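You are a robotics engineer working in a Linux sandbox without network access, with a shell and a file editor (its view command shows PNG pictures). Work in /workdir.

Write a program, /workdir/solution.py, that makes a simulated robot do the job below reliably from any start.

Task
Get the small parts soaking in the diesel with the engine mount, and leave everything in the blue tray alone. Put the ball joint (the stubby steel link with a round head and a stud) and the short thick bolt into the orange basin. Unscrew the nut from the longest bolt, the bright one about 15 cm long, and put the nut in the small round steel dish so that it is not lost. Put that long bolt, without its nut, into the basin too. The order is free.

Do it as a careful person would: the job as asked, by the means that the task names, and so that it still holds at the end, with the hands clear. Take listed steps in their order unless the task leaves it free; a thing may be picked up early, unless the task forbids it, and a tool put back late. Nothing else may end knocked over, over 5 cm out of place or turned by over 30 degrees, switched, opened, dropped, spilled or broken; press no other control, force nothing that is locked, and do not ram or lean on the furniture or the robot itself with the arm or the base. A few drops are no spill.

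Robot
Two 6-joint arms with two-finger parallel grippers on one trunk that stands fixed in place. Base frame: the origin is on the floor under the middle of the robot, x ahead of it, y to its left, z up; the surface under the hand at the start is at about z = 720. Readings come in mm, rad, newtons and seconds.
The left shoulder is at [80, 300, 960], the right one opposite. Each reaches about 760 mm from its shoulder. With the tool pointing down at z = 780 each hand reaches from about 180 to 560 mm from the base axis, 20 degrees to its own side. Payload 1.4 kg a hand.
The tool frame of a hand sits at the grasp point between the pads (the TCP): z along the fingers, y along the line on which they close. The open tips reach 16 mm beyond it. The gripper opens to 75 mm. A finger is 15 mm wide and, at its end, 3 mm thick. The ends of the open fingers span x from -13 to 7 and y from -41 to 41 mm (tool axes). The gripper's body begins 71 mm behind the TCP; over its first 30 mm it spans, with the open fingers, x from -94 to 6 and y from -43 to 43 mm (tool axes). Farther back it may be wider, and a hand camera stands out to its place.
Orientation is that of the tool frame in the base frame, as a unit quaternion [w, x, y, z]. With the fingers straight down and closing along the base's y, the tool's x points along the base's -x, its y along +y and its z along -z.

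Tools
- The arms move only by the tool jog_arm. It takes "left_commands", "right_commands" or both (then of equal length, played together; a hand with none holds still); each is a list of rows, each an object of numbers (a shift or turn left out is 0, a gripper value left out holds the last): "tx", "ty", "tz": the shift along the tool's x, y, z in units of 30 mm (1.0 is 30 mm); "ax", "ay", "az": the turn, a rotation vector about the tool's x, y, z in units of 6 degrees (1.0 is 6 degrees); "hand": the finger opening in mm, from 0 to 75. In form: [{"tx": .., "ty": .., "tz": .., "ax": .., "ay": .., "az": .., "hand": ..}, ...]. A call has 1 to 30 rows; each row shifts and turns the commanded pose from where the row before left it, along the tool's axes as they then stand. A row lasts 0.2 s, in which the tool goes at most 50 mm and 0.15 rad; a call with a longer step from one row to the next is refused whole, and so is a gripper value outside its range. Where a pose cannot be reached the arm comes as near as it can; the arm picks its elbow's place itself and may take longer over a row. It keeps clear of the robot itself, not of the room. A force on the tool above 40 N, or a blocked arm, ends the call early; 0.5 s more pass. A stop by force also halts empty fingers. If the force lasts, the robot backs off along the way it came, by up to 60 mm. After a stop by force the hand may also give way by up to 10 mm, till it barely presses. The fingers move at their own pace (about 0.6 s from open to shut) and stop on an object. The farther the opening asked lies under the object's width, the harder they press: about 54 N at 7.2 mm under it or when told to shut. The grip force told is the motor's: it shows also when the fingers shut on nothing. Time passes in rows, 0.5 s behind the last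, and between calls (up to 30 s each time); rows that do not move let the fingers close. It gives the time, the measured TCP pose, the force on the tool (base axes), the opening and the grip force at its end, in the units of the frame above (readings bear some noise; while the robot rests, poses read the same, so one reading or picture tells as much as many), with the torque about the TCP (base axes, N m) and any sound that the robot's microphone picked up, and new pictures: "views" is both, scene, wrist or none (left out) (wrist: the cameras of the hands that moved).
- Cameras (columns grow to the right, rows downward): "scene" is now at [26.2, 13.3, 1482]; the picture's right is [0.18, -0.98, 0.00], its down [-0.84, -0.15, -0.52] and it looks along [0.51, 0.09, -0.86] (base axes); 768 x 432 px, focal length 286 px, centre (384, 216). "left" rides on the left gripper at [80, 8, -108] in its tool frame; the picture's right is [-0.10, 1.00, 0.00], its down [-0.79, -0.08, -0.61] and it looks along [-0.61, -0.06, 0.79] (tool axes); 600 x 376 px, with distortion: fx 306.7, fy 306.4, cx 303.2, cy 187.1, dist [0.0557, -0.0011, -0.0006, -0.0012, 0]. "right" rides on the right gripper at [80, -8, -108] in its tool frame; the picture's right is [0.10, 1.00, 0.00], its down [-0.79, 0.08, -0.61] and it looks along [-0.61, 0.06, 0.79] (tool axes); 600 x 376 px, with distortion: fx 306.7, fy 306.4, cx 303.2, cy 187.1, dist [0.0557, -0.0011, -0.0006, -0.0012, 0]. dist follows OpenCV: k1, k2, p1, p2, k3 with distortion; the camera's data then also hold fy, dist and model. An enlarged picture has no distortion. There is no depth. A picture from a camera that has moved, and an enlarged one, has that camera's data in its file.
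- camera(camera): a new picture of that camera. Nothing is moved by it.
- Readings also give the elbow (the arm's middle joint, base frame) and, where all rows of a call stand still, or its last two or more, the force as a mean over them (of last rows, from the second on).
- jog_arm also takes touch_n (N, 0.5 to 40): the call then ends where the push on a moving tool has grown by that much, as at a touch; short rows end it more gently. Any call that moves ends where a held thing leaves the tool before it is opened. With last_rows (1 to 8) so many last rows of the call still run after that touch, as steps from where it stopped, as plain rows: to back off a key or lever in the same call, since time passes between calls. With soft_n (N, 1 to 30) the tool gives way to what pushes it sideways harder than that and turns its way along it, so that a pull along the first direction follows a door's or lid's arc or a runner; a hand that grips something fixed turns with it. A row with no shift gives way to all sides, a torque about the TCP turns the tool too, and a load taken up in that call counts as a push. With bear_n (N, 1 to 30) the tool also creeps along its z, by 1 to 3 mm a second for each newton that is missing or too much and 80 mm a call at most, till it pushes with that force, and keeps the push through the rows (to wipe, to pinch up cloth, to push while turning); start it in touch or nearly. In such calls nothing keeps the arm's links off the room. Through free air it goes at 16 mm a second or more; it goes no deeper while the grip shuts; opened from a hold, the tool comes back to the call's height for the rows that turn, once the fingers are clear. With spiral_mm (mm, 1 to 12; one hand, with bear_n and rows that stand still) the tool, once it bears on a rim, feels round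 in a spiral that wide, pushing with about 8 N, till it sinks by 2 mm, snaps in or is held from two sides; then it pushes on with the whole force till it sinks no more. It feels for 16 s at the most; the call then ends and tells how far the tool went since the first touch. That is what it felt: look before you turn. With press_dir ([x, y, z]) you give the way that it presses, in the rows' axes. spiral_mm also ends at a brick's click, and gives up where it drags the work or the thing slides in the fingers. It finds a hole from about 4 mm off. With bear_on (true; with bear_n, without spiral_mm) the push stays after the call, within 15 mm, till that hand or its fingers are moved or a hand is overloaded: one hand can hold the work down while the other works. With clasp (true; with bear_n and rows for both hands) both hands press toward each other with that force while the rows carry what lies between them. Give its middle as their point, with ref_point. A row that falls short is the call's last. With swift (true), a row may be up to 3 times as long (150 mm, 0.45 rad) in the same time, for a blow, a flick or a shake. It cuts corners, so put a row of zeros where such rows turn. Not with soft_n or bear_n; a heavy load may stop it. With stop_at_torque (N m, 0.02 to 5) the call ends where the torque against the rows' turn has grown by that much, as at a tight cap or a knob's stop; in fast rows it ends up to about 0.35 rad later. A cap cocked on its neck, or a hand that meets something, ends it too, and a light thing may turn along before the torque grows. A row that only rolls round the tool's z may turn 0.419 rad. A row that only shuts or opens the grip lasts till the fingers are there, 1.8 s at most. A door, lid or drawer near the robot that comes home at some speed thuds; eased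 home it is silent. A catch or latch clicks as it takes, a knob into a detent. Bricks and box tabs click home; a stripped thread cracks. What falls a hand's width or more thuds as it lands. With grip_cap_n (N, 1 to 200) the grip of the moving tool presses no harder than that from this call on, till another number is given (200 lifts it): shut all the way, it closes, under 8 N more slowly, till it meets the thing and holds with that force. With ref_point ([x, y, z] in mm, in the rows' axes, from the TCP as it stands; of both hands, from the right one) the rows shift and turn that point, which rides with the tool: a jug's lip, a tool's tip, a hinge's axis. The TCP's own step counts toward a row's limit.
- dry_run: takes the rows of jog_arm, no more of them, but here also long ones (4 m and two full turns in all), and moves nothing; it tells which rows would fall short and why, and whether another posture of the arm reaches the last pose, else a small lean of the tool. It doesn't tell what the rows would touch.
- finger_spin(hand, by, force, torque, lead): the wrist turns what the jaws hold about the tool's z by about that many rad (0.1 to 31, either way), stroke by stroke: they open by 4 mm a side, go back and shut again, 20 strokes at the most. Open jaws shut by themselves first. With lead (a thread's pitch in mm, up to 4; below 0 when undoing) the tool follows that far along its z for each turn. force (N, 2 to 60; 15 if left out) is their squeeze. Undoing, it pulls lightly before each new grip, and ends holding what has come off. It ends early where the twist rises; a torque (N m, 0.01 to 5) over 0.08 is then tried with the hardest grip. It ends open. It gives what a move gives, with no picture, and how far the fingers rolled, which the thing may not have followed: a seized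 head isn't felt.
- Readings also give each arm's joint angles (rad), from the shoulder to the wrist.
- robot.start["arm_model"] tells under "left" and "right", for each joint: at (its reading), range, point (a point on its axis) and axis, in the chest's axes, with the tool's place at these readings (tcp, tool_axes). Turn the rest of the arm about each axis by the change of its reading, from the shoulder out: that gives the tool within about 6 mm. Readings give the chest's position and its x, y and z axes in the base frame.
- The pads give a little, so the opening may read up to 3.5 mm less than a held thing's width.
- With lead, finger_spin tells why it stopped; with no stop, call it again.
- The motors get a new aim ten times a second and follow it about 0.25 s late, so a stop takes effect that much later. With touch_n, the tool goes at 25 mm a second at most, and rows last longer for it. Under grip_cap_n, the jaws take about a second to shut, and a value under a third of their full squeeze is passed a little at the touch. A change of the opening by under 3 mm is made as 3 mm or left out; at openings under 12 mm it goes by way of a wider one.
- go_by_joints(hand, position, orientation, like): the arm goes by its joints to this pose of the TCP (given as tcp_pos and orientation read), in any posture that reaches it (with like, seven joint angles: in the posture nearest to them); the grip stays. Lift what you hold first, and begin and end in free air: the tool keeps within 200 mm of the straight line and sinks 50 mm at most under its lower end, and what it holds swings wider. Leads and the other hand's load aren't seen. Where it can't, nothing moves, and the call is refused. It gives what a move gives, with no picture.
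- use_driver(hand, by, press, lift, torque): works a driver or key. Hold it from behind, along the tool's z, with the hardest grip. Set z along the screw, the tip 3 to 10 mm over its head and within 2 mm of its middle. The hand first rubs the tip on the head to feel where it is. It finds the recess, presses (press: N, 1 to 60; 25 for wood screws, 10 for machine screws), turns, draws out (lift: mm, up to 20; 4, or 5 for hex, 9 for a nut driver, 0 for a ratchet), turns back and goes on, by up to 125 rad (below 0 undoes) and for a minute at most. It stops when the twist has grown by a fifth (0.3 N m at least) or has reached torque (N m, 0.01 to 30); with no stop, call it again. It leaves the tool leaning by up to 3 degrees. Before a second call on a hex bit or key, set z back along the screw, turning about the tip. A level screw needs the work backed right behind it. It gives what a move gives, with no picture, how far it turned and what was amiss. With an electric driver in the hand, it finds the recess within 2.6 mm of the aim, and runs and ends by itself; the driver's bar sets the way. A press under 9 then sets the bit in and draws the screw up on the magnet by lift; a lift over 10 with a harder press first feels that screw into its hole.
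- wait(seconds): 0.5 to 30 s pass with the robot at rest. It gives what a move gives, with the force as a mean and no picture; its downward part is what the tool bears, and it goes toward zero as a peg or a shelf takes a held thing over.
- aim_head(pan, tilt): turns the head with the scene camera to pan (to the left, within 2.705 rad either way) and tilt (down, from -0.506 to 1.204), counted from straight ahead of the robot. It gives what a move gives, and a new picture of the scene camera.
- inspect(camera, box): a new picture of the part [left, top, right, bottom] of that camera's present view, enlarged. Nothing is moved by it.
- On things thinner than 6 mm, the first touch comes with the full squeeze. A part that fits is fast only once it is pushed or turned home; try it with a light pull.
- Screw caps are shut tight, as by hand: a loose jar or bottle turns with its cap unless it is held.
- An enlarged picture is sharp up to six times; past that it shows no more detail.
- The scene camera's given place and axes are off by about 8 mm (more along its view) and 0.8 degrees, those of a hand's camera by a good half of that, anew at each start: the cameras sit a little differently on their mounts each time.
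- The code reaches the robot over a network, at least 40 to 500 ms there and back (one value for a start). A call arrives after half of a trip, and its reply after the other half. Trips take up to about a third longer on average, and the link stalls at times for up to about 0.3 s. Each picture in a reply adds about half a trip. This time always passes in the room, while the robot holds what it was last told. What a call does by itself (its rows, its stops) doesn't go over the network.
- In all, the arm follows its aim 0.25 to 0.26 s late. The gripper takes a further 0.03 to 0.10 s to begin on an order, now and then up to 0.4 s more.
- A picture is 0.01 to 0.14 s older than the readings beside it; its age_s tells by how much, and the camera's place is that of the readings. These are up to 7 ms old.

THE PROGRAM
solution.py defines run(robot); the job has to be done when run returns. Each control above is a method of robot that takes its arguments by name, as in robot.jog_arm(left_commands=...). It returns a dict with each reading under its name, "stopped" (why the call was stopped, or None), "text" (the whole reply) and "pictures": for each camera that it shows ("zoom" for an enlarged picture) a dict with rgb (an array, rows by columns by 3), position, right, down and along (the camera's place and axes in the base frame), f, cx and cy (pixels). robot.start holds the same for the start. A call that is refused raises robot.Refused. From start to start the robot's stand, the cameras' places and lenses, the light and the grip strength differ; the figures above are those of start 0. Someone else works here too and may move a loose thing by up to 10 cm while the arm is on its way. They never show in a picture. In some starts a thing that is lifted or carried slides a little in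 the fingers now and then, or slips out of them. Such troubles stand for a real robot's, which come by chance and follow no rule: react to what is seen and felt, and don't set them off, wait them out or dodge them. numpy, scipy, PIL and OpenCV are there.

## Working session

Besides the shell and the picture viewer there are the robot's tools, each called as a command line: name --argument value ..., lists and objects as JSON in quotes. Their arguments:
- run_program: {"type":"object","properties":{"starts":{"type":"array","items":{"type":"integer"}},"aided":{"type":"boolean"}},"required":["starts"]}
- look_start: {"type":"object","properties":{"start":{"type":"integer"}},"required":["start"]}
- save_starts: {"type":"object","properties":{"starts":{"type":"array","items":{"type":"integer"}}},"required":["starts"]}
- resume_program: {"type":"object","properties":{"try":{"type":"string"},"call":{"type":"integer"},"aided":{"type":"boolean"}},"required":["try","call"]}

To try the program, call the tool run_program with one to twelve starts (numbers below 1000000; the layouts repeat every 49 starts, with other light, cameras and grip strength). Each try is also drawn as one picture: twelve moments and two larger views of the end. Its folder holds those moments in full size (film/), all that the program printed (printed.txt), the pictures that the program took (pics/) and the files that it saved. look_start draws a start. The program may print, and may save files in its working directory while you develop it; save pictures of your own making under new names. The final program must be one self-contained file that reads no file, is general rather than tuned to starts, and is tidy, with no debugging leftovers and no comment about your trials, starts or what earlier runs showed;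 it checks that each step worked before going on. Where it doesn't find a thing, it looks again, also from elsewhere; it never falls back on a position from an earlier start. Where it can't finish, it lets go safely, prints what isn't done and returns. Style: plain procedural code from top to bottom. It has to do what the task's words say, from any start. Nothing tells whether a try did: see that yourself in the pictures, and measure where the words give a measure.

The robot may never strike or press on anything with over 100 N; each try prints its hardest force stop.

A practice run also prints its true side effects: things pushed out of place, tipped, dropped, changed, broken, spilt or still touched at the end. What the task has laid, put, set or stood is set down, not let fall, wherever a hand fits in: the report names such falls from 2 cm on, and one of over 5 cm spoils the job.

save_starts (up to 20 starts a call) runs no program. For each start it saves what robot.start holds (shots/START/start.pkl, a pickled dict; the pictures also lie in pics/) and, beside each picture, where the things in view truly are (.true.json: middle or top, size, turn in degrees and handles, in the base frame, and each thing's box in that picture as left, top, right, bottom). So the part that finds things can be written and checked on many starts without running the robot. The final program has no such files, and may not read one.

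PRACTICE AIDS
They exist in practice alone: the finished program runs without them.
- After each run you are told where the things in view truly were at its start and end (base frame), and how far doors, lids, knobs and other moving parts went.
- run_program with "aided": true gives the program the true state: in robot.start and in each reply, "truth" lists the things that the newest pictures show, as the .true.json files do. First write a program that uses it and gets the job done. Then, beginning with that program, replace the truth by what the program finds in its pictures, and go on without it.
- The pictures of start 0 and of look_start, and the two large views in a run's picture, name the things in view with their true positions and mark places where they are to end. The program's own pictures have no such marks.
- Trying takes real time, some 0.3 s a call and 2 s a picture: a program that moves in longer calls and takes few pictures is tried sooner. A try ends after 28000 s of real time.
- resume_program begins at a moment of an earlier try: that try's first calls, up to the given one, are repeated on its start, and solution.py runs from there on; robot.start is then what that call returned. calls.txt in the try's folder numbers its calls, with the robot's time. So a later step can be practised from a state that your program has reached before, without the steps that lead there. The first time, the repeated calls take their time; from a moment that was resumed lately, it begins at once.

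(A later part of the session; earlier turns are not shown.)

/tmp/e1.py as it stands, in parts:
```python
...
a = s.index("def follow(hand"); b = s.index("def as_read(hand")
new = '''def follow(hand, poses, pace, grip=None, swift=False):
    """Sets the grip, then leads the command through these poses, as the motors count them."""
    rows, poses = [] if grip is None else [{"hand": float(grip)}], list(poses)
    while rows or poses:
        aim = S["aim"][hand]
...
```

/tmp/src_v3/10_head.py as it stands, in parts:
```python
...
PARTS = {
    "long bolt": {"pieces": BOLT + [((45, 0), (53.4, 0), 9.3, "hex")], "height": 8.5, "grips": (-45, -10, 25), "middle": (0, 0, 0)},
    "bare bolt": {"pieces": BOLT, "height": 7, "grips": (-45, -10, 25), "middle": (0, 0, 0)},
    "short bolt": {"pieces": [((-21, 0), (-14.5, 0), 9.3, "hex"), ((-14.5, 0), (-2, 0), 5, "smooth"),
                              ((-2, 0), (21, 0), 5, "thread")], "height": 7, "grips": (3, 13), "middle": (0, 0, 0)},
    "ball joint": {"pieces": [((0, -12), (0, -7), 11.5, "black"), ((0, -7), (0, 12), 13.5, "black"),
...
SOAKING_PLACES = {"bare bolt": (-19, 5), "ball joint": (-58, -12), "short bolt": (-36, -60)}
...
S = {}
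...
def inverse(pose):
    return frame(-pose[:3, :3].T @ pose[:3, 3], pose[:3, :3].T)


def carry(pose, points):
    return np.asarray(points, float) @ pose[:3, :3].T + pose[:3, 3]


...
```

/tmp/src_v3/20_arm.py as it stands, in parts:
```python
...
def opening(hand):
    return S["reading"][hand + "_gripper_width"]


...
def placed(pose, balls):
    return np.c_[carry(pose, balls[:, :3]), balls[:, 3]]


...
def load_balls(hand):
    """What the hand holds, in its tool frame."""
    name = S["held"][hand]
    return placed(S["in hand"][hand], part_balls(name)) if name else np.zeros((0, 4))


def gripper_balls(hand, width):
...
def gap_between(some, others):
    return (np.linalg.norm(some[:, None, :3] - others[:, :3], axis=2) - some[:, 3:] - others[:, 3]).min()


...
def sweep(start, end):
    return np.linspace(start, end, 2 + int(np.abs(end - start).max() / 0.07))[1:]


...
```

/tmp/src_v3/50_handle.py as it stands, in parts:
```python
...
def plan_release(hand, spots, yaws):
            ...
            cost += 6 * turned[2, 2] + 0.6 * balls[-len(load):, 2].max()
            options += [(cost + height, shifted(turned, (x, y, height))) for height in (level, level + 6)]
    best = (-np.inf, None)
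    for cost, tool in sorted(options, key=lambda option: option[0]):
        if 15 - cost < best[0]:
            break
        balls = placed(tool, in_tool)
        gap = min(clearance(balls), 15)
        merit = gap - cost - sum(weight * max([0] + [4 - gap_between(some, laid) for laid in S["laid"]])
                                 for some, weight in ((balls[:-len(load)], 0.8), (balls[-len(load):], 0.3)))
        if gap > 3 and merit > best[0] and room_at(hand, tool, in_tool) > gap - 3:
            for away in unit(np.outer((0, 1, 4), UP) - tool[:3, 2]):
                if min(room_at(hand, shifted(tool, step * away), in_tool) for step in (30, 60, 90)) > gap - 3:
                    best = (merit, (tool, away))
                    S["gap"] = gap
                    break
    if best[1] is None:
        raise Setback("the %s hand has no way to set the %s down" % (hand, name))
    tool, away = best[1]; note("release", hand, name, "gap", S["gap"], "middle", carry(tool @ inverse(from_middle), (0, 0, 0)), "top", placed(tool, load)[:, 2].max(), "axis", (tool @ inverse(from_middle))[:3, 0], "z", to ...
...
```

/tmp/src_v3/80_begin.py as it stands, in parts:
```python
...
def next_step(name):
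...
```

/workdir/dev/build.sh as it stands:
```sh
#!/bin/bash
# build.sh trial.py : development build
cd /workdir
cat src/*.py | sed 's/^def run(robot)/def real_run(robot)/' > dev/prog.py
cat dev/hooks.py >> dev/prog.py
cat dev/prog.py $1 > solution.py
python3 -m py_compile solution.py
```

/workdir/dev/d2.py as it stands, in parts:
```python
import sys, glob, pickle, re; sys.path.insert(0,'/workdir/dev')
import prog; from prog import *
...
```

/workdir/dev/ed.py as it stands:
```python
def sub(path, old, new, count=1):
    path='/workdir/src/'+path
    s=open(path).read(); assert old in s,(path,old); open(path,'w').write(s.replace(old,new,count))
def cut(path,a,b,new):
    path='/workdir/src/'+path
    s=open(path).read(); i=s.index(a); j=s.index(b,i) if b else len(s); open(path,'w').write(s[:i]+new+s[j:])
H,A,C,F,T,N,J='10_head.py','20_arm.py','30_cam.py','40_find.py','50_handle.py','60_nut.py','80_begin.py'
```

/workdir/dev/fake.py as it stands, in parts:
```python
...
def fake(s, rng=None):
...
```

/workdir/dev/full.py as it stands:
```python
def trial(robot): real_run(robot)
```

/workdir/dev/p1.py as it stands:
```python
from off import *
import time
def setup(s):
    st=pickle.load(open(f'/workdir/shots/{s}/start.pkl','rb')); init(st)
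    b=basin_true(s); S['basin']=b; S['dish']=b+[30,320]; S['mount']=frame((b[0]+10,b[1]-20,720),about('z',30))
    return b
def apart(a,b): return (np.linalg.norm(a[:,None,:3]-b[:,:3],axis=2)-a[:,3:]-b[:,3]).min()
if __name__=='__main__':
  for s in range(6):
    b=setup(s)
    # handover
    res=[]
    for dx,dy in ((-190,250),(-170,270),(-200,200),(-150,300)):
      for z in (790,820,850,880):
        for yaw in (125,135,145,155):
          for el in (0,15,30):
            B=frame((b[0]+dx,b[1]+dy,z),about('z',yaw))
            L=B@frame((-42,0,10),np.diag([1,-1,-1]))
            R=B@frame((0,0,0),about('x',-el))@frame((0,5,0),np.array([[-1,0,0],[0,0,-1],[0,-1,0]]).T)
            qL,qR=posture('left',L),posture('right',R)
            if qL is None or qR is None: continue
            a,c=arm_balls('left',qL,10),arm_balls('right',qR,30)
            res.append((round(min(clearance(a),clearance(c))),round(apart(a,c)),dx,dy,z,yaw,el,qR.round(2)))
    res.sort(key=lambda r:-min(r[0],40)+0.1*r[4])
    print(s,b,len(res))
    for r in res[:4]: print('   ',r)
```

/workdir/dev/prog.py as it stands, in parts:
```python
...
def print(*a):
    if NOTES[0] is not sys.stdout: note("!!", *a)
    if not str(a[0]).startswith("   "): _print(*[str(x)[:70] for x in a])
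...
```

run_program --starts '[220,221,222,223,224,225,226,227,228,229,230,231]'

```text
start 220: the program ran to its end; ended at 801 s after 401 calls; force stops 0; side effects: none; picture: runs/037_start220/film.png
truly, at the start (base frame, mm): ball joint middle [406.0, -353.0, 730.0], turned -90.0 degrees; wash basin middle [590.0, -100.0, 789.0], turned -90.0 degrees; thick short bolt middle [339.0, -270.0, 727.0], turned -90.0 degrees; longest bolt middle [377.0, 170.0, 728.0], turned -90.0 degrees; ball stud middle [429.0, -384.0, 732.0], turned to -0.0 degrees (shut 0.0, open 22.0); bolt nut middle [328.0, 170.0, 728.0], turned -90.0 degrees; wash rag middle [549.0, -191.0, 733.0], its own corners [[520.0, -219.0, 750.0], [582.0, -220.0, 740.0], [579.0, -161.0, 724.0], [518.0, -160.0, 729.0]], 96% lying open; steel parts dish middle [620.0, 220.0, 741.0], turned -90.0 degrees; emery paper middle [528.0, -73.0, 734.0], its own corners [[520.0, -102.0, 724.0], [559.0, -70.0, 724.0], [533.0, -43.0, 724.0], [495.0, -76.0, 730.0]], 83% lying open; engine mount middle [637.0, -97.0, 793.0], turned 120.0 degrees; stud nut middle [630.0, -60.0, 832.0], turned 120.0 degrees; mount bracket middle [600.0, 596.0, 745.0], turned -90.0 degrees
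truly, at the end (base frame, mm): ball joint middle [548.0, -163.0, 737.0], turned 19.0 degrees; wash basin middle [590.0, -100.0, 789.0], turned -90.0 degrees; thick short bolt middle [593.0, -179.0, 734.0], turned -150.0 degrees; longest bolt middle [571.0, -128.0, 732.0], turned -144.0 degrees; mount bracket middle [600.0, 596.0, 745.0], turned -90.0 degrees
truly, parts that move: ball stud turns from 0 (shut) to 22 (open) degrees: -0 at the start, -0 to -0 on the way, 0 at the end
All done.

start 221: the program ran to its end; ended at 834 s after 415 calls; force stops 0; side effects: none; picture: runs/037_start221/film.png
truly, at the start (base frame, mm): ball joint middle [456.0, -253.0, 730.0], turned -90.0 degrees; wash basin middle [640.0, 0.0, 789.0], turned -90.0 degrees; thick short bolt middle [389.0, -170.0, 727.0], turned -90.0 degrees; longest bolt middle [427.0, 270.0, 728.0], turned -90.0 degrees; bolt nut middle [378.0, 270.0, 728.0], turned -90.0 degrees; ball stud middle [479.0, -284.0, 732.0], turned to -0.0 degrees (shut 0.0, open 22.0); steel parts dish middle [670.0, 320.0, 741.0], turned -90.0 degrees; wash rag middle [599.0, -91.0, 733.0], its own corners [[570.0, -119.0, 750.0], [632.0, -120.0, 740.0], [629.0, -61.0, 724.0], [568.0, -60.0, 729.0]], 96% lying open; emery paper middle [578.0, 27.0, 734.0], its own corners [[570.0, -2.0, 724.0], [609.0, 30.0, 724.0], [583.0, 57.0, 724.0], [545.0, 24.0, 730.0]], 83% lying open; engine mount middle [687.0, 3.0, 793.0], turned 120.0 degrees
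truly, at the end (base frame, mm): ball joint middle [591.0, -64.0, 737.0], turned 18.0 degrees; wash basin middle [640.0, 0.0, 789.0], turned -90.0 degrees; thick short bolt middle [661.0, -75.0, 734.0], turned 12.0 degrees; mount bracket middle [650.0, 696.0, 745.0], turned -90.0 degrees
truly, parts that move: ball stud turns from 0 (shut) to 22 (open) degrees: -0 at the start, -0 to -0 on the way, 0 at the end
the right hand was stopped: stopped in row 6 (right hand): the held thing left the tool; the commanded pose is now the measured one
the short bolt has slipped from the right hand
All done.

start 222: the program ran to its end; ended at 766 s after 396 calls; force stops 0; side effects: none; picture: runs/037_start222/film.png
truly, at the start (base frame, mm): ball joint middle [406.0, -303.0, 730.0], turned -90.0 degrees; wash basin middle [590.0, -50.0, 789.0], turned -90.0 degrees; thick short bolt middle [339.0, -220.0, 727.0], turned -90.0 degrees; longest bolt middle [377.0, 220.0, 728.0], turned -90.0 degrees; ball stud middle [429.0, -334.0, 732.0], turned to -0.0 degrees (shut 0.0, open 22.0); bolt nut middle [328.0, 220.0, 728.0], turned -90.0 degrees; wash rag middle [549.0, -141.0, 733.0], its own corners [[520.0, -169.0, 750.0], [582.0, -170.0, 740.0], [579.0, -111.0, 724.0], [518.0, -110.0, 729.0]], 96% lying open; steel parts dish middle [620.0, 270.0, 741.0], turned -90.0 degrees; emery paper middle [528.0, -23.0, 734.0], its own corners [[520.0, -52.0, 724.0], [559.0, -20.0, 724.0], [533.0, 7.0, 724.0], [495.0, -26.0, 730.0]], 83% lying open; engine mount middle [637.0, -47.0, 793.0], turned 120.0 degrees; stud nut middle [630.0, -10.0, 832.0], turned 120.0 degrees; mount bracket middle [600.0, 646.0, 745.0], turned -90.0 degrees
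truly, at the end (base frame, mm): ball joint middle [546.0, -115.0, 737.0], turned 25.0 degrees; wash basin middle [590.0, -50.0, 789.0], turned -90.0 degrees; thick short bolt middle [595.0, -133.0, 734.0], turned -119.0 degrees; longest bolt middle [573.0, -69.0, 731.0], turned 36.0 degrees; mount bracket middle [600.0, 646.0, 745.0], turned -90.0 degrees
truly, parts that move: ball stud turns from 0 (shut) to 22 (open) degrees: -0 at the start, -0 to -0 on the way, -0 at the end
All done.

start 223: the program ran to its end; ended at 813 s after 412 calls; force stops 0; side effects: none; picture: runs/037_start223/film.png
truly, at the start (base frame, mm): ball joint middle [506.0, -303.0, 730.0], turned -90.0 degrees; wash basin middle [690.0, -50.0, 789.0], turned -90.0 degrees; thick short bolt middle [439.0, -220.0, 727.0], turned -90.0 degrees; longest bolt middle [477.0, 220.0, 728.0], turned -90.0 degrees; bolt nut middle [428.0, 220.0, 728.0], turned -90.0 degrees; ball stud middle [529.0, -334.0, 732.0], turned to -0.0 degrees (shut 0.0, open 22.0); wash rag middle [649.0, -141.0, 733.0], its own corners [[620.0, -169.0, 750.0], [682.0, -170.0, 740.0], [679.0, -111.0, 724.0], [618.0, -110.0, 729.0]], 96% lying open; steel parts dish middle [720.0, 270.0, 741.0], turned -90.0 degrees; emery paper middle [628.0, -23.0, 734.0], its own corners [[620.0, -52.0, 724.0], [659.0, -20.0, 724.0], [633.0, 7.0, 724.0], [595.0, -26.0, 730.0]], 83% lying open; engine mount middle [737.0, -47.0, 793.0], turned 120.0 degrees
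truly, at the end (base frame, mm): ball joint middle [647.0, -109.0, 735.0], turned 29.0 degrees; wash basin middle [690.0, -50.0, 789.0], turned -90.0 degrees; thick short bolt middle [700.0, -135.0, 736.0], turned -145.0 degrees
truly, parts that move: ball stud turns from 0 (shut) to 22 (open) degrees: -0 at the start, -0 to -0 on the way, -0 at the end
the short bolt is not where it was
All done.

start 224: the program ran to its end; ended at 874 s after 385 calls; force stops 0; side effects: none; picture: runs/037_start224/film.png
truly, at the start (base frame, mm): ball joint middle [456.0, -353.0, 730.0], turned -90.0 degrees; wash basin middle [640.0, -100.0, 789.0], turned -90.0 degrees; thick short bolt middle [389.0, -270.0, 727.0], turned -90.0 degrees; longest bolt middle [427.0, 170.0, 728.0], turned -90.0 degrees; ball stud middle [479.0, -384.0, 732.0], turned to -0.0 degrees (shut 0.0, open 22.0); bolt nut middle [378.0, 170.0, 728.0], turned -90.0 degrees; wash rag middle [599.0, -191.0, 733.0], its own corners [[570.0, -219.0, 750.0], [632.0, -220.0, 740.0], [629.0, -161.0, 724.0], [568.0, -160.0, 729.0]], 96% lying open; steel parts dish middle [670.0, 220.0, 741.0], turned -90.0 degrees; emery paper middle [578.0, -73.0, 734.0], its own corners [[570.0, -102.0, 724.0], [609.0, -70.0, 724.0], [583.0, -43.0, 724.0], [545.0, -76.0, 730.0]], 83% lying open; engine mount middle [687.0, -97.0, 793.0], turned 120.0 degrees; stud nut middle [680.0, -60.0, 832.0], turned 120.0 degrees; mount bracket middle [650.0, 596.0, 745.0], turned -90.0 degrees
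truly, at the end (base frame, mm): ball joint middle [595.0, -160.0, 736.0], turned 26.0 degrees; wash basin middle [640.0, -100.0, 789.0], turned -90.0 degrees; thick short bolt middle [651.0, -177.0, 740.0], turned -48.0 degrees; longest bolt middle [618.0, -131.0, 734.0], turned 26.0 degrees; mount bracket middle [650.0, 596.0, 745.0], turned -90.0 degrees
truly, parts that move: ball stud turns from 0 (shut) to 22 (open) degrees: -0 at the start, -0 to -0 on the way, 0 at the end
All done.

start 225: the program ran to its end; ended at 956 s after 431 calls; force stops 0; side effects: none; picture: runs/037_start225/film.png
truly, at the start (base frame, mm): ball joint middle [456.0, -303.0, 730.0], turned -90.0 degrees; wash basin middle [640.0, -50.0, 789.0], turned -90.0 degrees; thick short bolt middle [389.0, -220.0, 727.0], turned -90.0 degrees; longest bolt middle [427.0, 220.0, 728.0], turned -90.0 degrees; ball stud middle [479.0, -334.0, 732.0], turned to -0.0 degrees (shut 0.0, open 22.0); bolt nut middle [378.0, 220.0, 728.0], turned -90.0 degrees; wash rag middle [599.0, -141.0, 733.0], its own corners [[570.0, -169.0, 750.0], [632.0, -170.0, 740.0], [629.0, -111.0, 724.0], [568.0, -110.0, 729.0]], 96% lying open; steel parts dish middle [670.0, 270.0, 741.0], turned -90.0 degrees; emery paper middle [578.0, -23.0, 734.0], its own corners [[570.0, -52.0, 724.0], [609.0, -20.0, 724.0], [583.0, 7.0, 724.0], [545.0, -26.0, 730.0]], 83% lying open; engine mount middle [687.0, -47.0, 793.0], turned 120.0 degrees; mount bracket middle [650.0, 646.0, 745.0], turned -90.0 degrees
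truly, at the end (base frame, mm): ball joint middle [592.0, -123.0, 739.0], turned 27.0 degrees; wash basin middle [640.0, -50.0, 789.0], turned -90.0 degrees; longest bolt middle [610.0, -82.0, 742.0], turned 38.0 degrees; mount bracket middle [650.0, 646.0, 745.0], turned -90.0 degrees
truly, parts that move: ball stud turns from 0 (shut) to 22 (open) degrees: -0 at the start, -0 to -0 on the way, -0 at the end
the left hand was stopped: stopped in row 5 (left hand): the held thing left the tool; the commanded pose is now the measured one
the long bolt has slipped from the left hand
the left hand was stopped: stopped in row 9 (left hand): the held thing left the tool; the commanded pose is now the measured one
the long bolt has slipped from the left hand
All done.

start 226: the program ran to its end; ended at 741 s after 399 calls; force stops 0; side effects: none; picture: runs/037_start226/film.png
truly, at the start (base frame, mm): ball joint middle [456.0, -253.0, 730.0], turned -90.0 degrees; wash basin middle [640.0, 0.0, 789.0], turned -90.0 degrees; thick short bolt middle [389.0, -170.0, 727.0], turned -90.0 degrees; longest bolt middle [427.0, 270.0, 728.0], turned -90.0 degrees; bolt nut middle [378.0, 270.0, 728.0], turned -90.0 degrees; ball stud middle [479.0, -284.0, 732.0], turned to -0.0 degrees (shut 0.0, open 22.0); steel parts dish middle [670.0, 320.0, 741.0], turned -90.0 degrees; wash rag middle [599.0, -91.0, 733.0], its own corners [[570.0, -119.0, 750.0], [632.0, -120.0, 740.0], [629.0, -61.0, 724.0], [568.0, -60.0, 729.0]], 96% lying open; emery paper middle [578.0, 27.0, 734.0], its own corners [[570.0, -2.0, 724.0], [609.0, 30.0, 724.0], [583.0, 57.0, 724.0], [545.0, 24.0, 730.0]], 83% lying open; engine mount middle [687.0, 3.0, 793.0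], turned 120.0 degrees
truly, at the end (base frame, mm): ball joint middle [596.0, -66.0, 735.0], turned 38.0 degrees; wash basin middle [640.0, 0.0, 789.0], turned -90.0 degrees; thick short bolt middle [647.0, -91.0, 735.0], turned -101.0 degrees; mount bracket middle [650.0, 696.0, 745.0], turned -90.0 degrees
truly, parts that move: ball stud turns from 0 (shut) to 22 (open) degrees: -0 at the start, -0 to -0 on the way, -0 at the end
All done.

start 227: the program ran to its end; ended at 787 s after 396 calls; force stops 0; side effects: none; picture: runs/037_start227/film.png
truly, at the start (base frame, mm): ball joint middle [406.0, -303.0, 730.0], turned -90.0 degrees; wash basin middle [590.0, -50.0, 789.0], turned -90.0 degrees; thick short bolt middle [339.0, -220.0, 727.0], turned -90.0 degrees; longest bolt middle [377.0, 220.0, 728.0], turned -90.0 degrees; ball stud middle [429.0, -334.0, 732.0], turned to -0.0 degrees (shut 0.0, open 22.0); wash rag middle [549.0, -141.0, 733.0], its own corners [[520.0, -169.0, 750.0], [582.0, -170.0, 740.0], [579.0, -111.0, 724.0], [518.0, -110.0, 729.0]], 96% lying open; steel parts dish middle [620.0, 270.0, 741.0], turned -90.0 degrees; emery paper middle [528.0, -23.0, 734.0], its own corners [[520.0, -52.0, 724.0], [559.0, -20.0, 724.0], [533.0, 7.0, 724.0], [495.0, -26.0, 730.0]], 83% lying open; engine mount middle [637.0, -47.0, 793.0], turned 120.0 degrees; stud nut middle [630.0, -10.0, 832.0], turned 120.0 degrees; mount bracket middle [600.0, 646.0, 745.0], turned -90.0 degrees
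truly, at the end (base frame, mm): ball joint middle [555.0, -112.0, 735.0], turned 36.0 degrees; wash basin middle [590.0, -50.0, 789.0], turned -90.0 degrees; longest bolt middle [573.0, -79.0, 733.0], turned -148.0 degrees; mount bracket middle [600.0, 646.0, 745.0], turned -90.0 degrees
truly, parts that move: ball stud turns from 0 (shut) to 22 (open) degrees: -0 at the start, -0 to 0.1 on the way, 0.1 at the end
All done.

start 228: the program ran to its end; ended at 899 s after 431 calls; force stops 0; side effects: none; picture: runs/037_start228/film.png
truly, at the start (base frame, mm): ball joint middle [506.0, -303.0, 730.0], turned -90.0 degrees; wash basin middle [690.0, -50.0, 789.0], turned -90.0 degrees; thick short bolt middle [439.0, -220.0, 727.0], turned -90.0 degrees; longest bolt middle [477.0, 220.0, 728.0], turned -90.0 degrees; bolt nut middle [428.0, 220.0, 728.0], turned -90.0 degrees; ball stud middle [529.0, -334.0, 732.0], turned to -0.0 degrees (shut 0.0, open 22.0); wash rag middle [649.0, -141.0, 733.0], its own corners [[620.0, -169.0, 750.0], [682.0, -170.0, 740.0], [679.0, -111.0, 724.0], [618.0, -110.0, 729.0]], 96% lying open; steel parts dish middle [720.0, 270.0, 741.0], turned -90.0 degrees; emery paper middle [628.0, -23.0, 734.0], its own corners [[620.0, -52.0, 724.0], [659.0, -20.0, 724.0], [633.0, 7.0, 724.0], [595.0, -26.0, 730.0]], 83% lying open; engine mount middle [737.0, -47.0, 793.0], turned 120.0 degrees
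truly, at the end (base frame, mm): ball joint middle [642.0, -110.0, 736.0], turned 25.0 degrees; wash basin middle [690.0, -50.0, 789.0], turned -90.0 degrees; thick short bolt middle [695.0, -134.0, 735.0], turned 49.0 degrees
truly, parts that move: ball stud turns from 0 (shut) to 22 (open) degrees: -0 at the start, -0 to -0 on the way, -0 at the end
the right hand was stopped: stopped in row 5 (right hand): the held thing left the tool; the commanded pose is now the measured one
the short bolt has slipped from the right hand
All done.

start 229: the program ran to its end; ended at 840 s after 387 calls; force stops 0; side effects: none; picture: runs/037_start229/film.png
truly, at the start (base frame, mm): ball joint middle [456.0, -353.0, 730.0], turned -90.0 degrees; wash basin middle [640.0, -100.0, 789.0], turned -90.0 degrees; thick short bolt middle [389.0, -270.0, 727.0], turned -90.0 degrees; longest bolt middle [427.0, 170.0, 728.0], turned -90.0 degrees; ball stud middle [479.0, -384.0, 732.0], turned to -0.0 degrees (shut 0.0, open 22.0); bolt nut middle [378.0, 170.0, 728.0], turned -90.0 degrees; wash rag middle [599.0, -191.0, 733.0], its own corners [[570.0, -219.0, 750.0], [632.0, -220.0, 740.0], [629.0, -161.0, 724.0], [568.0, -160.0, 729.0]], 96% lying open; steel parts dish middle [670.0, 220.0, 741.0], turned -90.0 degrees; emery paper middle [578.0, -73.0, 734.0], its own corners [[570.0, -102.0, 724.0], [609.0, -70.0, 724.0], [583.0, -43.0, 724.0], [545.0, -76.0, 730.0]], 83% lying open; engine mount middle [687.0, -97.0, 793.0], turned 120.0 degrees; stud nut middle [680.0, -60.0, 832.0], turned 120.0 degrees; mount bracket middle [650.0, 596.0, 745.0], turned -90.0 degrees
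truly, at the end (base frame, mm): ball joint middle [594.0, -160.0, 736.0], turned 25.0 degrees; wash basin middle [640.0, -100.0, 789.0], turned -90.0 degrees; thick short bolt middle [648.0, -185.0, 742.0], turned -118.0 degrees; longest bolt middle [616.0, -127.0, 733.0], turned -150.0 degrees; mount bracket middle [650.0, 596.0, 745.0], turned -90.0 degrees
truly, parts that move: ball stud turns from 0 (shut) to 22 (open) degrees: -0 at the start, -0 to -0 on the way, -0 at the end
All done.

start 230: the program ran to its end; ended at 758 s after 388 calls; force stops 0; side effects: none; picture: runs/037_start230/film.png
truly, at the start (base frame, mm): ball joint middle [456.0, -303.0, 730.0], turned -90.0 degrees; wash basin middle [640.0, -50.0, 789.0], turned -90.0 degrees; thick short bolt middle [389.0, -220.0, 727.0], turned -90.0 degrees; longest bolt middle [427.0, 220.0, 728.0], turned -90.0 degrees; ball stud middle [479.0, -334.0, 732.0], turned to -0.0 degrees (shut 0.0, open 22.0); bolt nut middle [378.0, 220.0, 728.0], turned -90.0 degrees; wash rag middle [599.0, -141.0, 733.0], its own corners [[570.0, -169.0, 750.0], [632.0, -170.0, 740.0], [629.0, -111.0, 724.0], [568.0, -110.0, 729.0]], 96% lying open; steel parts dish middle [670.0, 270.0, 741.0], turned -90.0 degrees; emery paper middle [578.0, -23.0, 734.0], its own corners [[570.0, -52.0, 724.0], [609.0, -20.0, 724.0], [583.0, 7.0, 724.0], [545.0, -26.0, 730.0]], 83% lying open; engine mount middle [687.0, -47.0, 793.0], turned 120.0 degrees; mount bracket middle [650.0, 646.0, 745.0], turned -90.0 degrees
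truly, at the end (base frame, mm): ball joint middle [607.0, -109.0, 735.0], turned 25.0 degrees; wash basin middle [640.0, -50.0, 789.0], turned -90.0 degrees; mount bracket middle [650.0, 646.0, 745.0], turned -90.0 degrees
truly, parts that move: ball stud turns from 0 (shut) to 22 (open) degrees: -0 at the start, -0.1 to -0 on the way, -0.1 at the end
All done.

start 231: the program ran to its end; ended at 830 s after 417 calls; force stops 0; side effects: none; picture: runs/037_start231/film.png
truly, at the start (base frame, mm): ball joint middle [506.0, -303.0, 730.0], turned -90.0 degrees; wash basin middle [690.0, -50.0, 789.0], turned -90.0 degrees; thick short bolt middle [439.0, -220.0, 727.0], turned -90.0 degrees; longest bolt middle [477.0, 220.0, 728.0], turned -90.0 degrees; bolt nut middle [428.0, 220.0, 728.0], turned -90.0 degrees; ball stud middle [529.0, -334.0, 732.0], turned to -0.0 degrees (shut 0.0, open 22.0); wash rag middle [649.0, -141.0, 733.0], its own corners [[620.0, -169.0, 750.0], [682.0, -170.0, 740.0], [679.0, -111.0, 724.0], [618.0, -110.0, 729.0]], 96% lying open; steel parts dish middle [720.0, 270.0, 741.0], turned -90.0 degrees; emery paper middle [628.0, -23.0, 734.0], its own corners [[620.0, -52.0, 724.0], [659.0, -20.0, 724.0], [633.0, 7.0, 724.0], [595.0, -26.0, 730.0]], 83% lying open; engine mount middle [737.0, -47.0, 793.0], turned 120.0 degrees
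truly, at the end (base frame, mm): ball joint middle [645.0, -113.0, 736.0], turned 23.0 degrees; wash basin middle [690.0, -50.0, 789.0], turned -90.0 degrees
truly, parts that move: ball stud turns from 0 (shut) to 22 (open) degrees: -0 at the start, -0 to -0 on the way, -0 at the end
All done.
```

```bash
cd /workdir; python3 dev/endsheet.py 037
```

```text
(no output)
```

View /tmp/end.png

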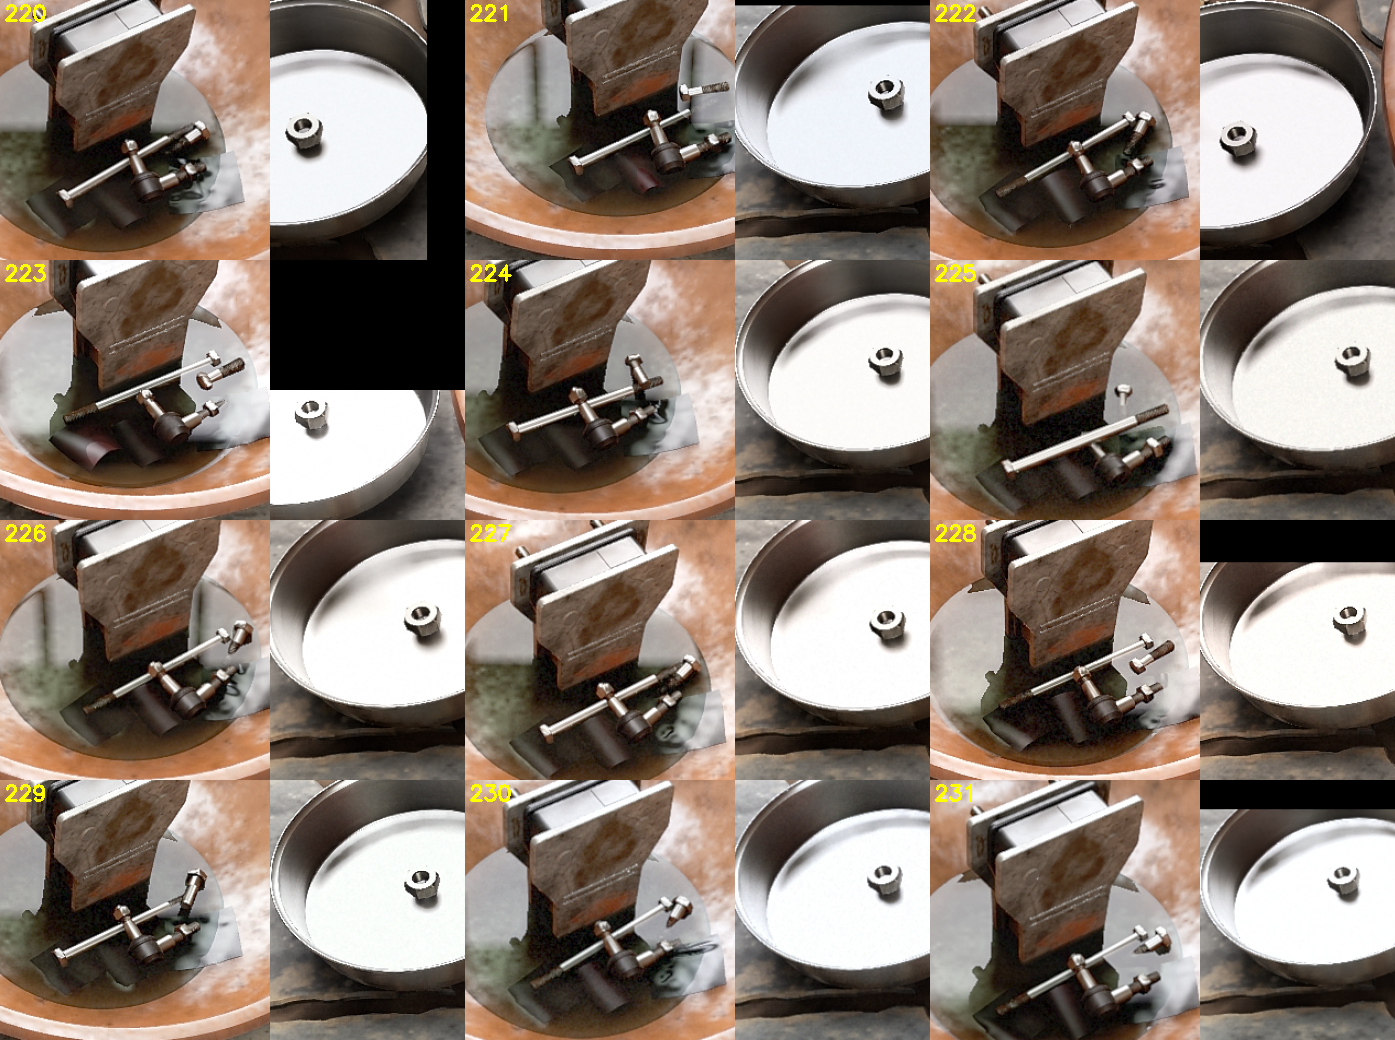

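```bash
cd /workdir; grep -h "mount [0-9]" runs/036_start6[6-9]/notes.txt | head -6; cat > dev/g4.py <<'EOF'
from fake import *
import ast
prog.SOAKING_PLACES.update(ast.literal_eval(sys.argv[1]))
prog.note=lambda *a:None
SD=prog.set_down
ims=[]
def sd(hand,tool,away):
    name=S['held'][hand]
    if name in SOAKING_PLACES:
        g=placed(tool,gripper_balls(hand,opening(hand)+14)); l=placed(tool,load_balls(hand))
        mid=carry(inverse(S['mount']),carry(tool@S['in hand'][hand],PARTS[name]['middle']))
        print('  ',name,'gap',round(S['gap']),'mid',mid.round(),'top',round(l[:,2].max()),'tilt',round(np.degrees(np.arccos(-tool[2,2]))),'laid: gripper',[round(gap_between(g,x)) for x in S['laid']],'load',[round(gap_between(l,x)) for x in S['laid']])
        for bs,c in ((l,(255,255,255)),(g[g[:,2]<760],(0,160,255))):
            for x,y,z,r in bs: cv2.circle(ims[-1],(int(200-1.6*(y-b[1])),int(200-1.6*(x-b[0]))),int(1.6*r),c,1)
    SD(hand,tool,away)
prog.set_down=sd
for s in map(int,sys.argv[3:]):
    b,W=fake(s); prog.plan_way=lambda h,a,e,m,r: sweep(a,e); print('-----',s,b)
    im=np.zeros((400,400,3),np.uint8); ims.append(im)
    for r in (85,98,118): cv2.circle(im,(200,200),int(1.6*r),(0,90,0),1)
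    P=lambda pts:np.array([(200-1.6*(y-b[1]),200-1.6*(x-b[0])) for x,y,*_ in pts]).astype(np.int32)
    cv2.polylines(im,[P(carry(S['mount'],[(0,-42,0),(58,-42,0),(58,42,0),(0,42,0)])),P(b+np.array([(-70,-2),(-31,30),(-57,57),(-95,24)])),P(b+np.array([(-70,-119),(-8,-120),(-11,-61),(-72,-60)]))],True,(0,0,200),1)
    try:
        while S['to do']: next_step(S['to do'][0])
    except Setback as e: print('SETBACK',e)
cv2.imwrite(sys.argv[2],np.hstack(ims))
EOF
cd dev; A='{"bare bolt": (-19, 22), "short bolt": (-18, -68)}'; (python3 g4.py "$A" /tmp/a.png 0 1 2 2>&1 | grep -v '!!!' > /tmp/a.txt) & (python3 g4.py "$A" /tmp/b.png 3 4 5 2>&1 | grep -v '!!!' > /tmp/b.txt); wait; cat /tmp/a.txt /tmp/b.txt; python3 -c "
import cv2,numpy as np; cv2.imwrite('/tmp/d.png',np.vstack([cv2.imread('/tmp/a.png'),cv2.imread('/tmp/b.png')]))"
```

```text
[7] mount 0.83 [  4. -20.] 30.0
[124] mount 0.96 [ 10. -18.] 30.0
[8] mount 0.97 [ 13. -19.] 30.0
[118] mount 0.97 [  9. -16.] 30.0
[7] mount 0.98 [  8. -21.] 30.0
[111] mount 0.97 [ 10. -18.] 30.0
----- 0 [ 590. -100.]
   bare bolt gap 14 mid [-33.  22.  21.] top 741 tilt 20 laid: gripper [] load []
   ball joint gap 15 mid [-58. -12.  22.] top 742 tilt 0 laid: gripper [8] load [-7]
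   short bolt gap 10 mid [-18. -68.  22.] top 746 tilt 45 laid: gripper [0, 8] load [-4, 32]
----- 1 [640.   0.]
   bare bolt gap 15 mid [-33.  22.  23.] top 743 tilt 30 laid: gripper [] load []
   ball joint gap 15 mid [-64. -12.  27.] top 752 tilt 14 laid: gripper [3] load [-4]
   short bolt gap 5 mid [-18. -68.  21.] top 745 tilt 39 laid: gripper [4, 5] load [-1, 28]
----- 2 [590. -50.]
   bare bolt gap 14 mid [-33.  22.  21.] top 741 tilt 20 laid: gripper [] load []
   ball joint gap 15 mid [-62.  -0.  19.] top 739 tilt 0 laid: gripper [8] load [-8]
   short bolt gap 10 mid [-18. -68.  22.] top 746 tilt 45 laid: gripper [0, 13] load [-4, 29]
----- 3 [690. -50.]
   bare bolt gap 15 mid [-33.  22.  23.] top 743 tilt 30 laid: gripper [] load []
   ball joint gap 15 mid [-58. -12.  28.] top 758 tilt 22 laid: gripper [3] load [-1]
   short bolt gap 10 mid [-18. -68.  22.] top 746 tilt 45 laid: gripper [-2, -1] load [3, 32]
----- 4 [ 640. -100.]
   bare bolt gap 14 mid [-33.  22.  21.] top 741 tilt 20 laid: gripper [] load []
   ball joint gap 15 mid [-58. -12.  25.] top 752 tilt 10 laid: gripper [12] load [-3]
   short bolt gap 10 mid [-18. -68.  22.] top 746 tilt 45 laid: gripper [4, 7] load [0, 32]
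----- 5 [640. -50.]
   bare bolt gap 14 mid [-33.  22.  21.] top 741 tilt 20 laid: gripper [] load []
   ball joint gap 15 mid [-58. -12.  25.] top 750 tilt 14 laid: gripper [9] load [-5]
   short bolt gap 10 mid [-18. -68.  22.] top 746 tilt 45 laid: gripper [0, 1] load [-4, 33]
```

View /tmp/d.png

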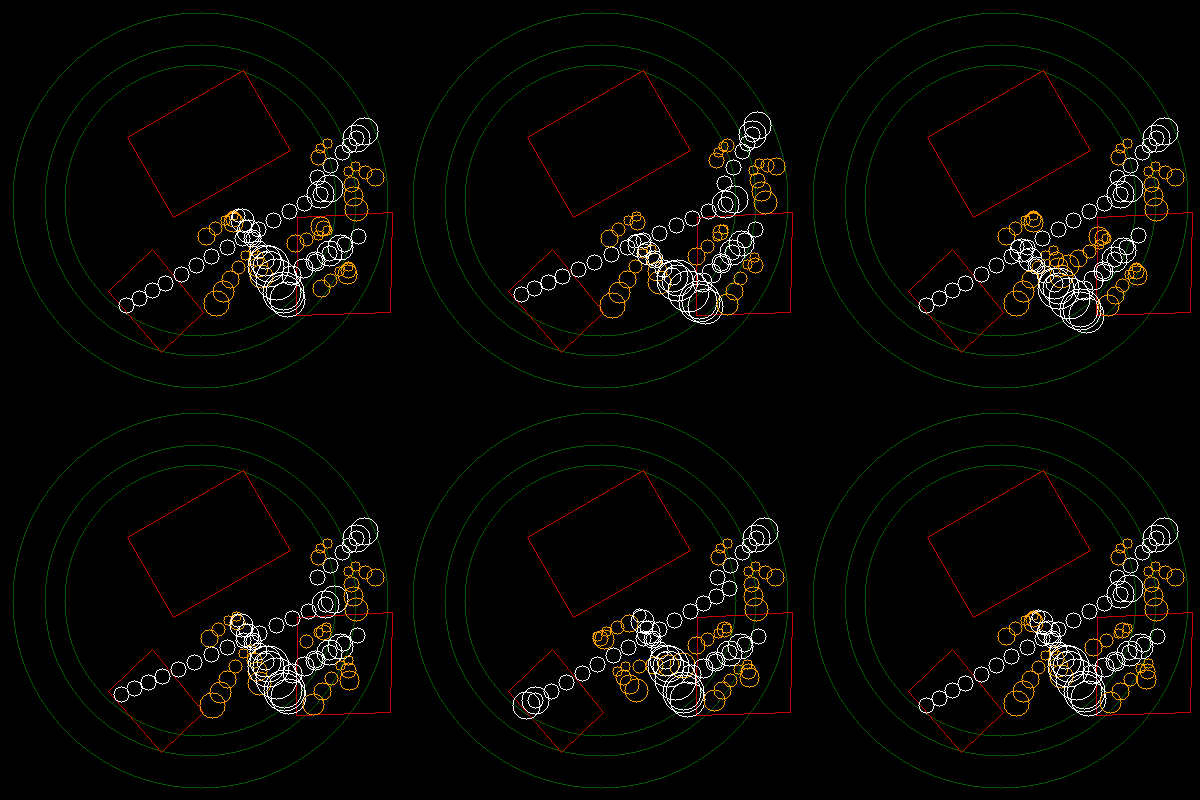

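```bash
cd /workdir; sed -i 's/(balls\[-len(load):\], 0.3)/(balls[-len(load):], 0.8)/' src/50_handle.py; dev/build.sh dev/full.py; cd dev; A='{"bare bolt": (-19, 8), "ball joint": (-58, -6), "short bolt": (-40, -46)}'; (python3 g4.py "$A" /tmp/a.png 0 1 2 2>&1 | grep -v '!!!' > /tmp/a.txt) & (python3 g4.py "$A" /tmp/b.png 3 4 5 2>&1 | grep -v '!!!' > /tmp/b.txt); wait; cat /tmp/a.txt /tmp/b.txt; python3 -c "
import cv2,numpy as np; cv2.imwrite('/tmp/d.png',np.vstack([cv2.imread('/tmp/a.png'),cv2.imread('/tmp/b.png')]))"
```

```text
----- 0 [ 590. -100.]
   bare bolt gap 14 mid [-33.   8.  21.] top 741 tilt 20 laid: gripper [] load []
   ball joint gap 15 mid [-58.  -6.  20.] top 740 tilt 0 laid: gripper [11] load [-8]
   short bolt gap 15 mid [-40. -46.  17.] top 741 tilt 45 laid: gripper [-3, -3] load [-4, 10]
----- 1 [640.   0.]
   bare bolt gap 15 mid [-33.   8.  23.] top 743 tilt 30 laid: gripper [] load []
   ball joint gap 15 mid [-58.  -6.  25.] top 759 tilt 20 laid: gripper [3] load [1]
   short bolt gap 15 mid [-40. -46.  19.] top 739 tilt 31 laid: gripper [0, -6] load [-13, 3]
----- 2 [590. -50.]
   bare bolt gap 14 mid [-33.   8.  21.] top 741 tilt 20 laid: gripper [] load []
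   ball joint gap 15 mid [-58.  -6.  19.] top 739 tilt 0 laid: gripper [4] load [-8]
   short bolt gap 15 mid [-40. -46.  21.] top 741 tilt 31 laid: gripper [-1, -6] load [-8, 4]
----- 3 [690. -50.]
   bare bolt gap 15 mid [-33.   8.  23.] top 743 tilt 30 laid: gripper [] load []
   ball joint gap 15 mid [-58.  -6.  28.] top 758 tilt 22 laid: gripper [8] load [0]
   short bolt gap 15 mid [-54. -46.  20.] top 744 tilt 45 laid: gripper [-3, -8] load [-1, 5]
----- 4 [ 640. -100.]
   bare bolt gap 14 mid [-33.   8.  21.] top 741 tilt 20 laid: gripper [] load []
   ball joint gap 15 mid [-58.  -6.  24.] top 750 tilt 10 laid: gripper [12] load [-4]
   short bolt gap 14 mid [-40. -46.  17.] top 741 tilt 39 laid: gripper [-3, -4] load [-3, 14]
----- 5 [640. -50.]
   bare bolt gap 14 mid [-33.   8.  21.] top 741 tilt 20 laid: gripper [] load []
   ball joint gap 15 mid [-58.  -6.  24.] top 750 tilt 10 laid: gripper [12] load [-4]
   short bolt gap 15 mid [-40. -46.  21.] top 741 tilt 31 laid: gripper [-1, 0] load [-8, 14]
```

View /tmp/d.png

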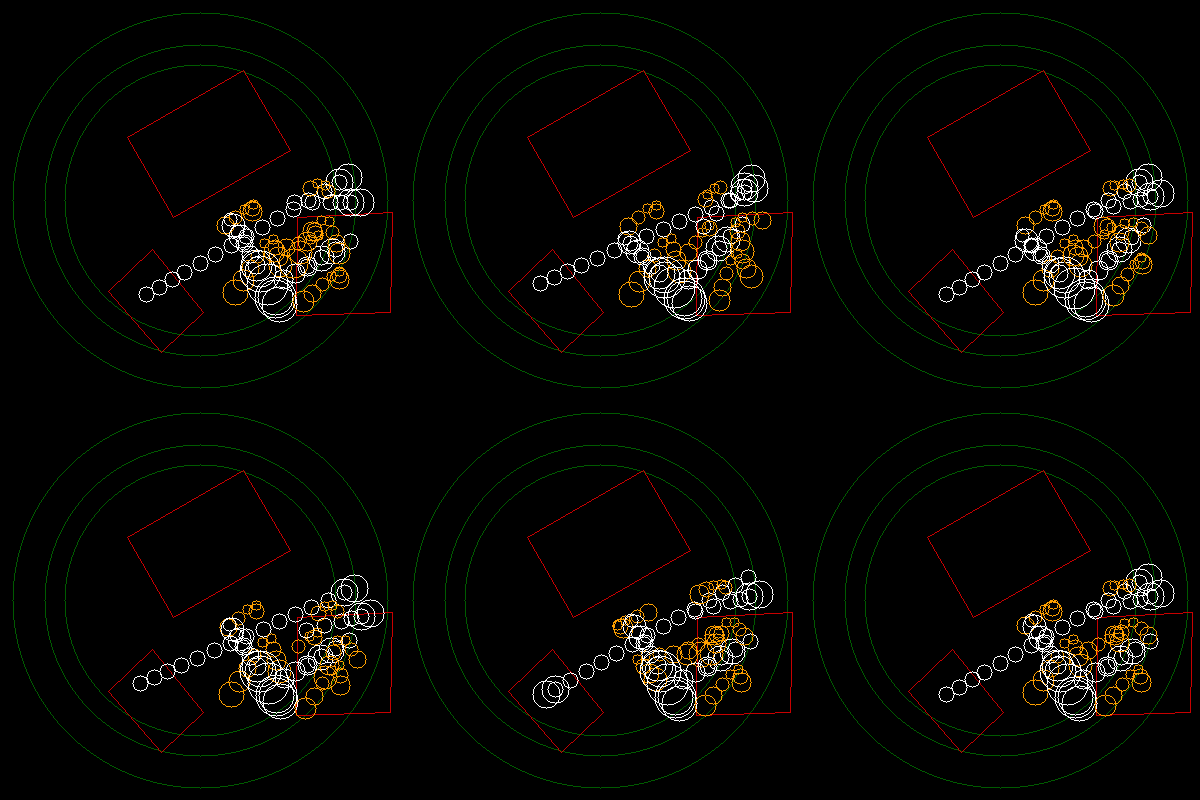

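```bash
cd /workdir; sed -i 's/(balls\[-len(load):\], 0.8)/(balls[-len(load):], 0.6)/' src/50_handle.py; python3 - <<'EOF'
import sys; sys.path.insert(0,'/workdir/dev')
from ed import *
cut(T,'        merit = gap - cost - sum(weight','        if gap > 3 and merit','''        merit = gap - cost - 0.6 * sum(max(0, 4 - gap_between(balls, laid)) for laid in S["laid"])
''')
EOF
dev/build.sh dev/full.py; cd dev; A='{"bare bolt": (-19, 24), "ball joint": (-58, -4), "short bolt": (-22, -64)}'; (python3 g4.py "$A" /tmp/a.png 0 1 2 2>&1 | grep -v '!!!' > /tmp/a.txt) & (python3 g4.py "$A" /tmp/b.png 3 4 5 2>&1 | grep -v '!!!' > /tmp/b.txt); wait; cat /tmp/a.txt /tmp/b.txt; python3 -c "
import cv2,numpy as np; cv2.imwrite('/tmp/d.png',np.vstack([cv2.imread('/tmp/a.png'),cv2.imread('/tmp/b.png')]))"
```

```text
----- 0 [ 590. -100.]
   bare bolt gap 14 mid [-33.  24.  21.] top 741 tilt 20 laid: gripper [] load []
   ball joint gap 14 mid [-58.  -4.  20.] top 740 tilt 0 laid: gripper [10] load [-10]
   short bolt gap 13 mid [-22. -64.  21.] top 744 tilt 45 laid: gripper [0, 8] load [-7, 29]
----- 1 [640.   0.]
   bare bolt gap 15 mid [-33.  24.  23.] top 743 tilt 30 laid: gripper [] load []
   ball joint gap 15 mid [-58.  -4.  25.] top 750 tilt 14 laid: gripper [1] load [-6]
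   short bolt gap 13 mid [-22. -64.  21.] top 744 tilt 45 laid: gripper [-3, -2] load [0, 23]
----- 2 [590. -50.]
   bare bolt gap 14 mid [-33.  24.  21.] top 741 tilt 20 laid: gripper [] load []
   ball joint gap 15 mid [-58.  -4.  19.] top 739 tilt 0 laid: gripper [5] load [-8]
   short bolt gap 13 mid [-22. -64.  21.] top 744 tilt 45 laid: gripper [0, 5] load [-7, 20]
----- 3 [690. -50.]
   bare bolt gap 15 mid [-33.  24.  23.] top 743 tilt 30 laid: gripper [] load []
   ball joint gap 15 mid [-58.  -4.  28.] top 758 tilt 22 laid: gripper [6] load [-1]
   short bolt gap 13 mid [-22. -64.  21.] top 744 tilt 45 laid: gripper [-3, -1] load [0, 30]
----- 4 [ 640. -100.]
   bare bolt gap 14 mid [-33.  24.  21.] top 741 tilt 20 laid: gripper [] load []
   ball joint gap 15 mid [-58.  -4.  23.] top 750 tilt 10 laid: gripper [12] load [-6]
   short bolt gap 13 mid [-22. -64.  21.] top 744 tilt 45 laid: gripper [4, 7] load [-2, 29]
----- 5 [640. -50.]
   bare bolt gap 14 mid [-33.  24.  21.] top 741 tilt 20 laid: gripper [] load []
   ball joint gap 15 mid [-58.  -4.  23.] top 750 tilt 10 laid: gripper [12] load [-5]
   short bolt gap 13 mid [-22. -64.  21.] top 744 tilt 45 laid: gripper [0, 7] load [-7, 29]
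```

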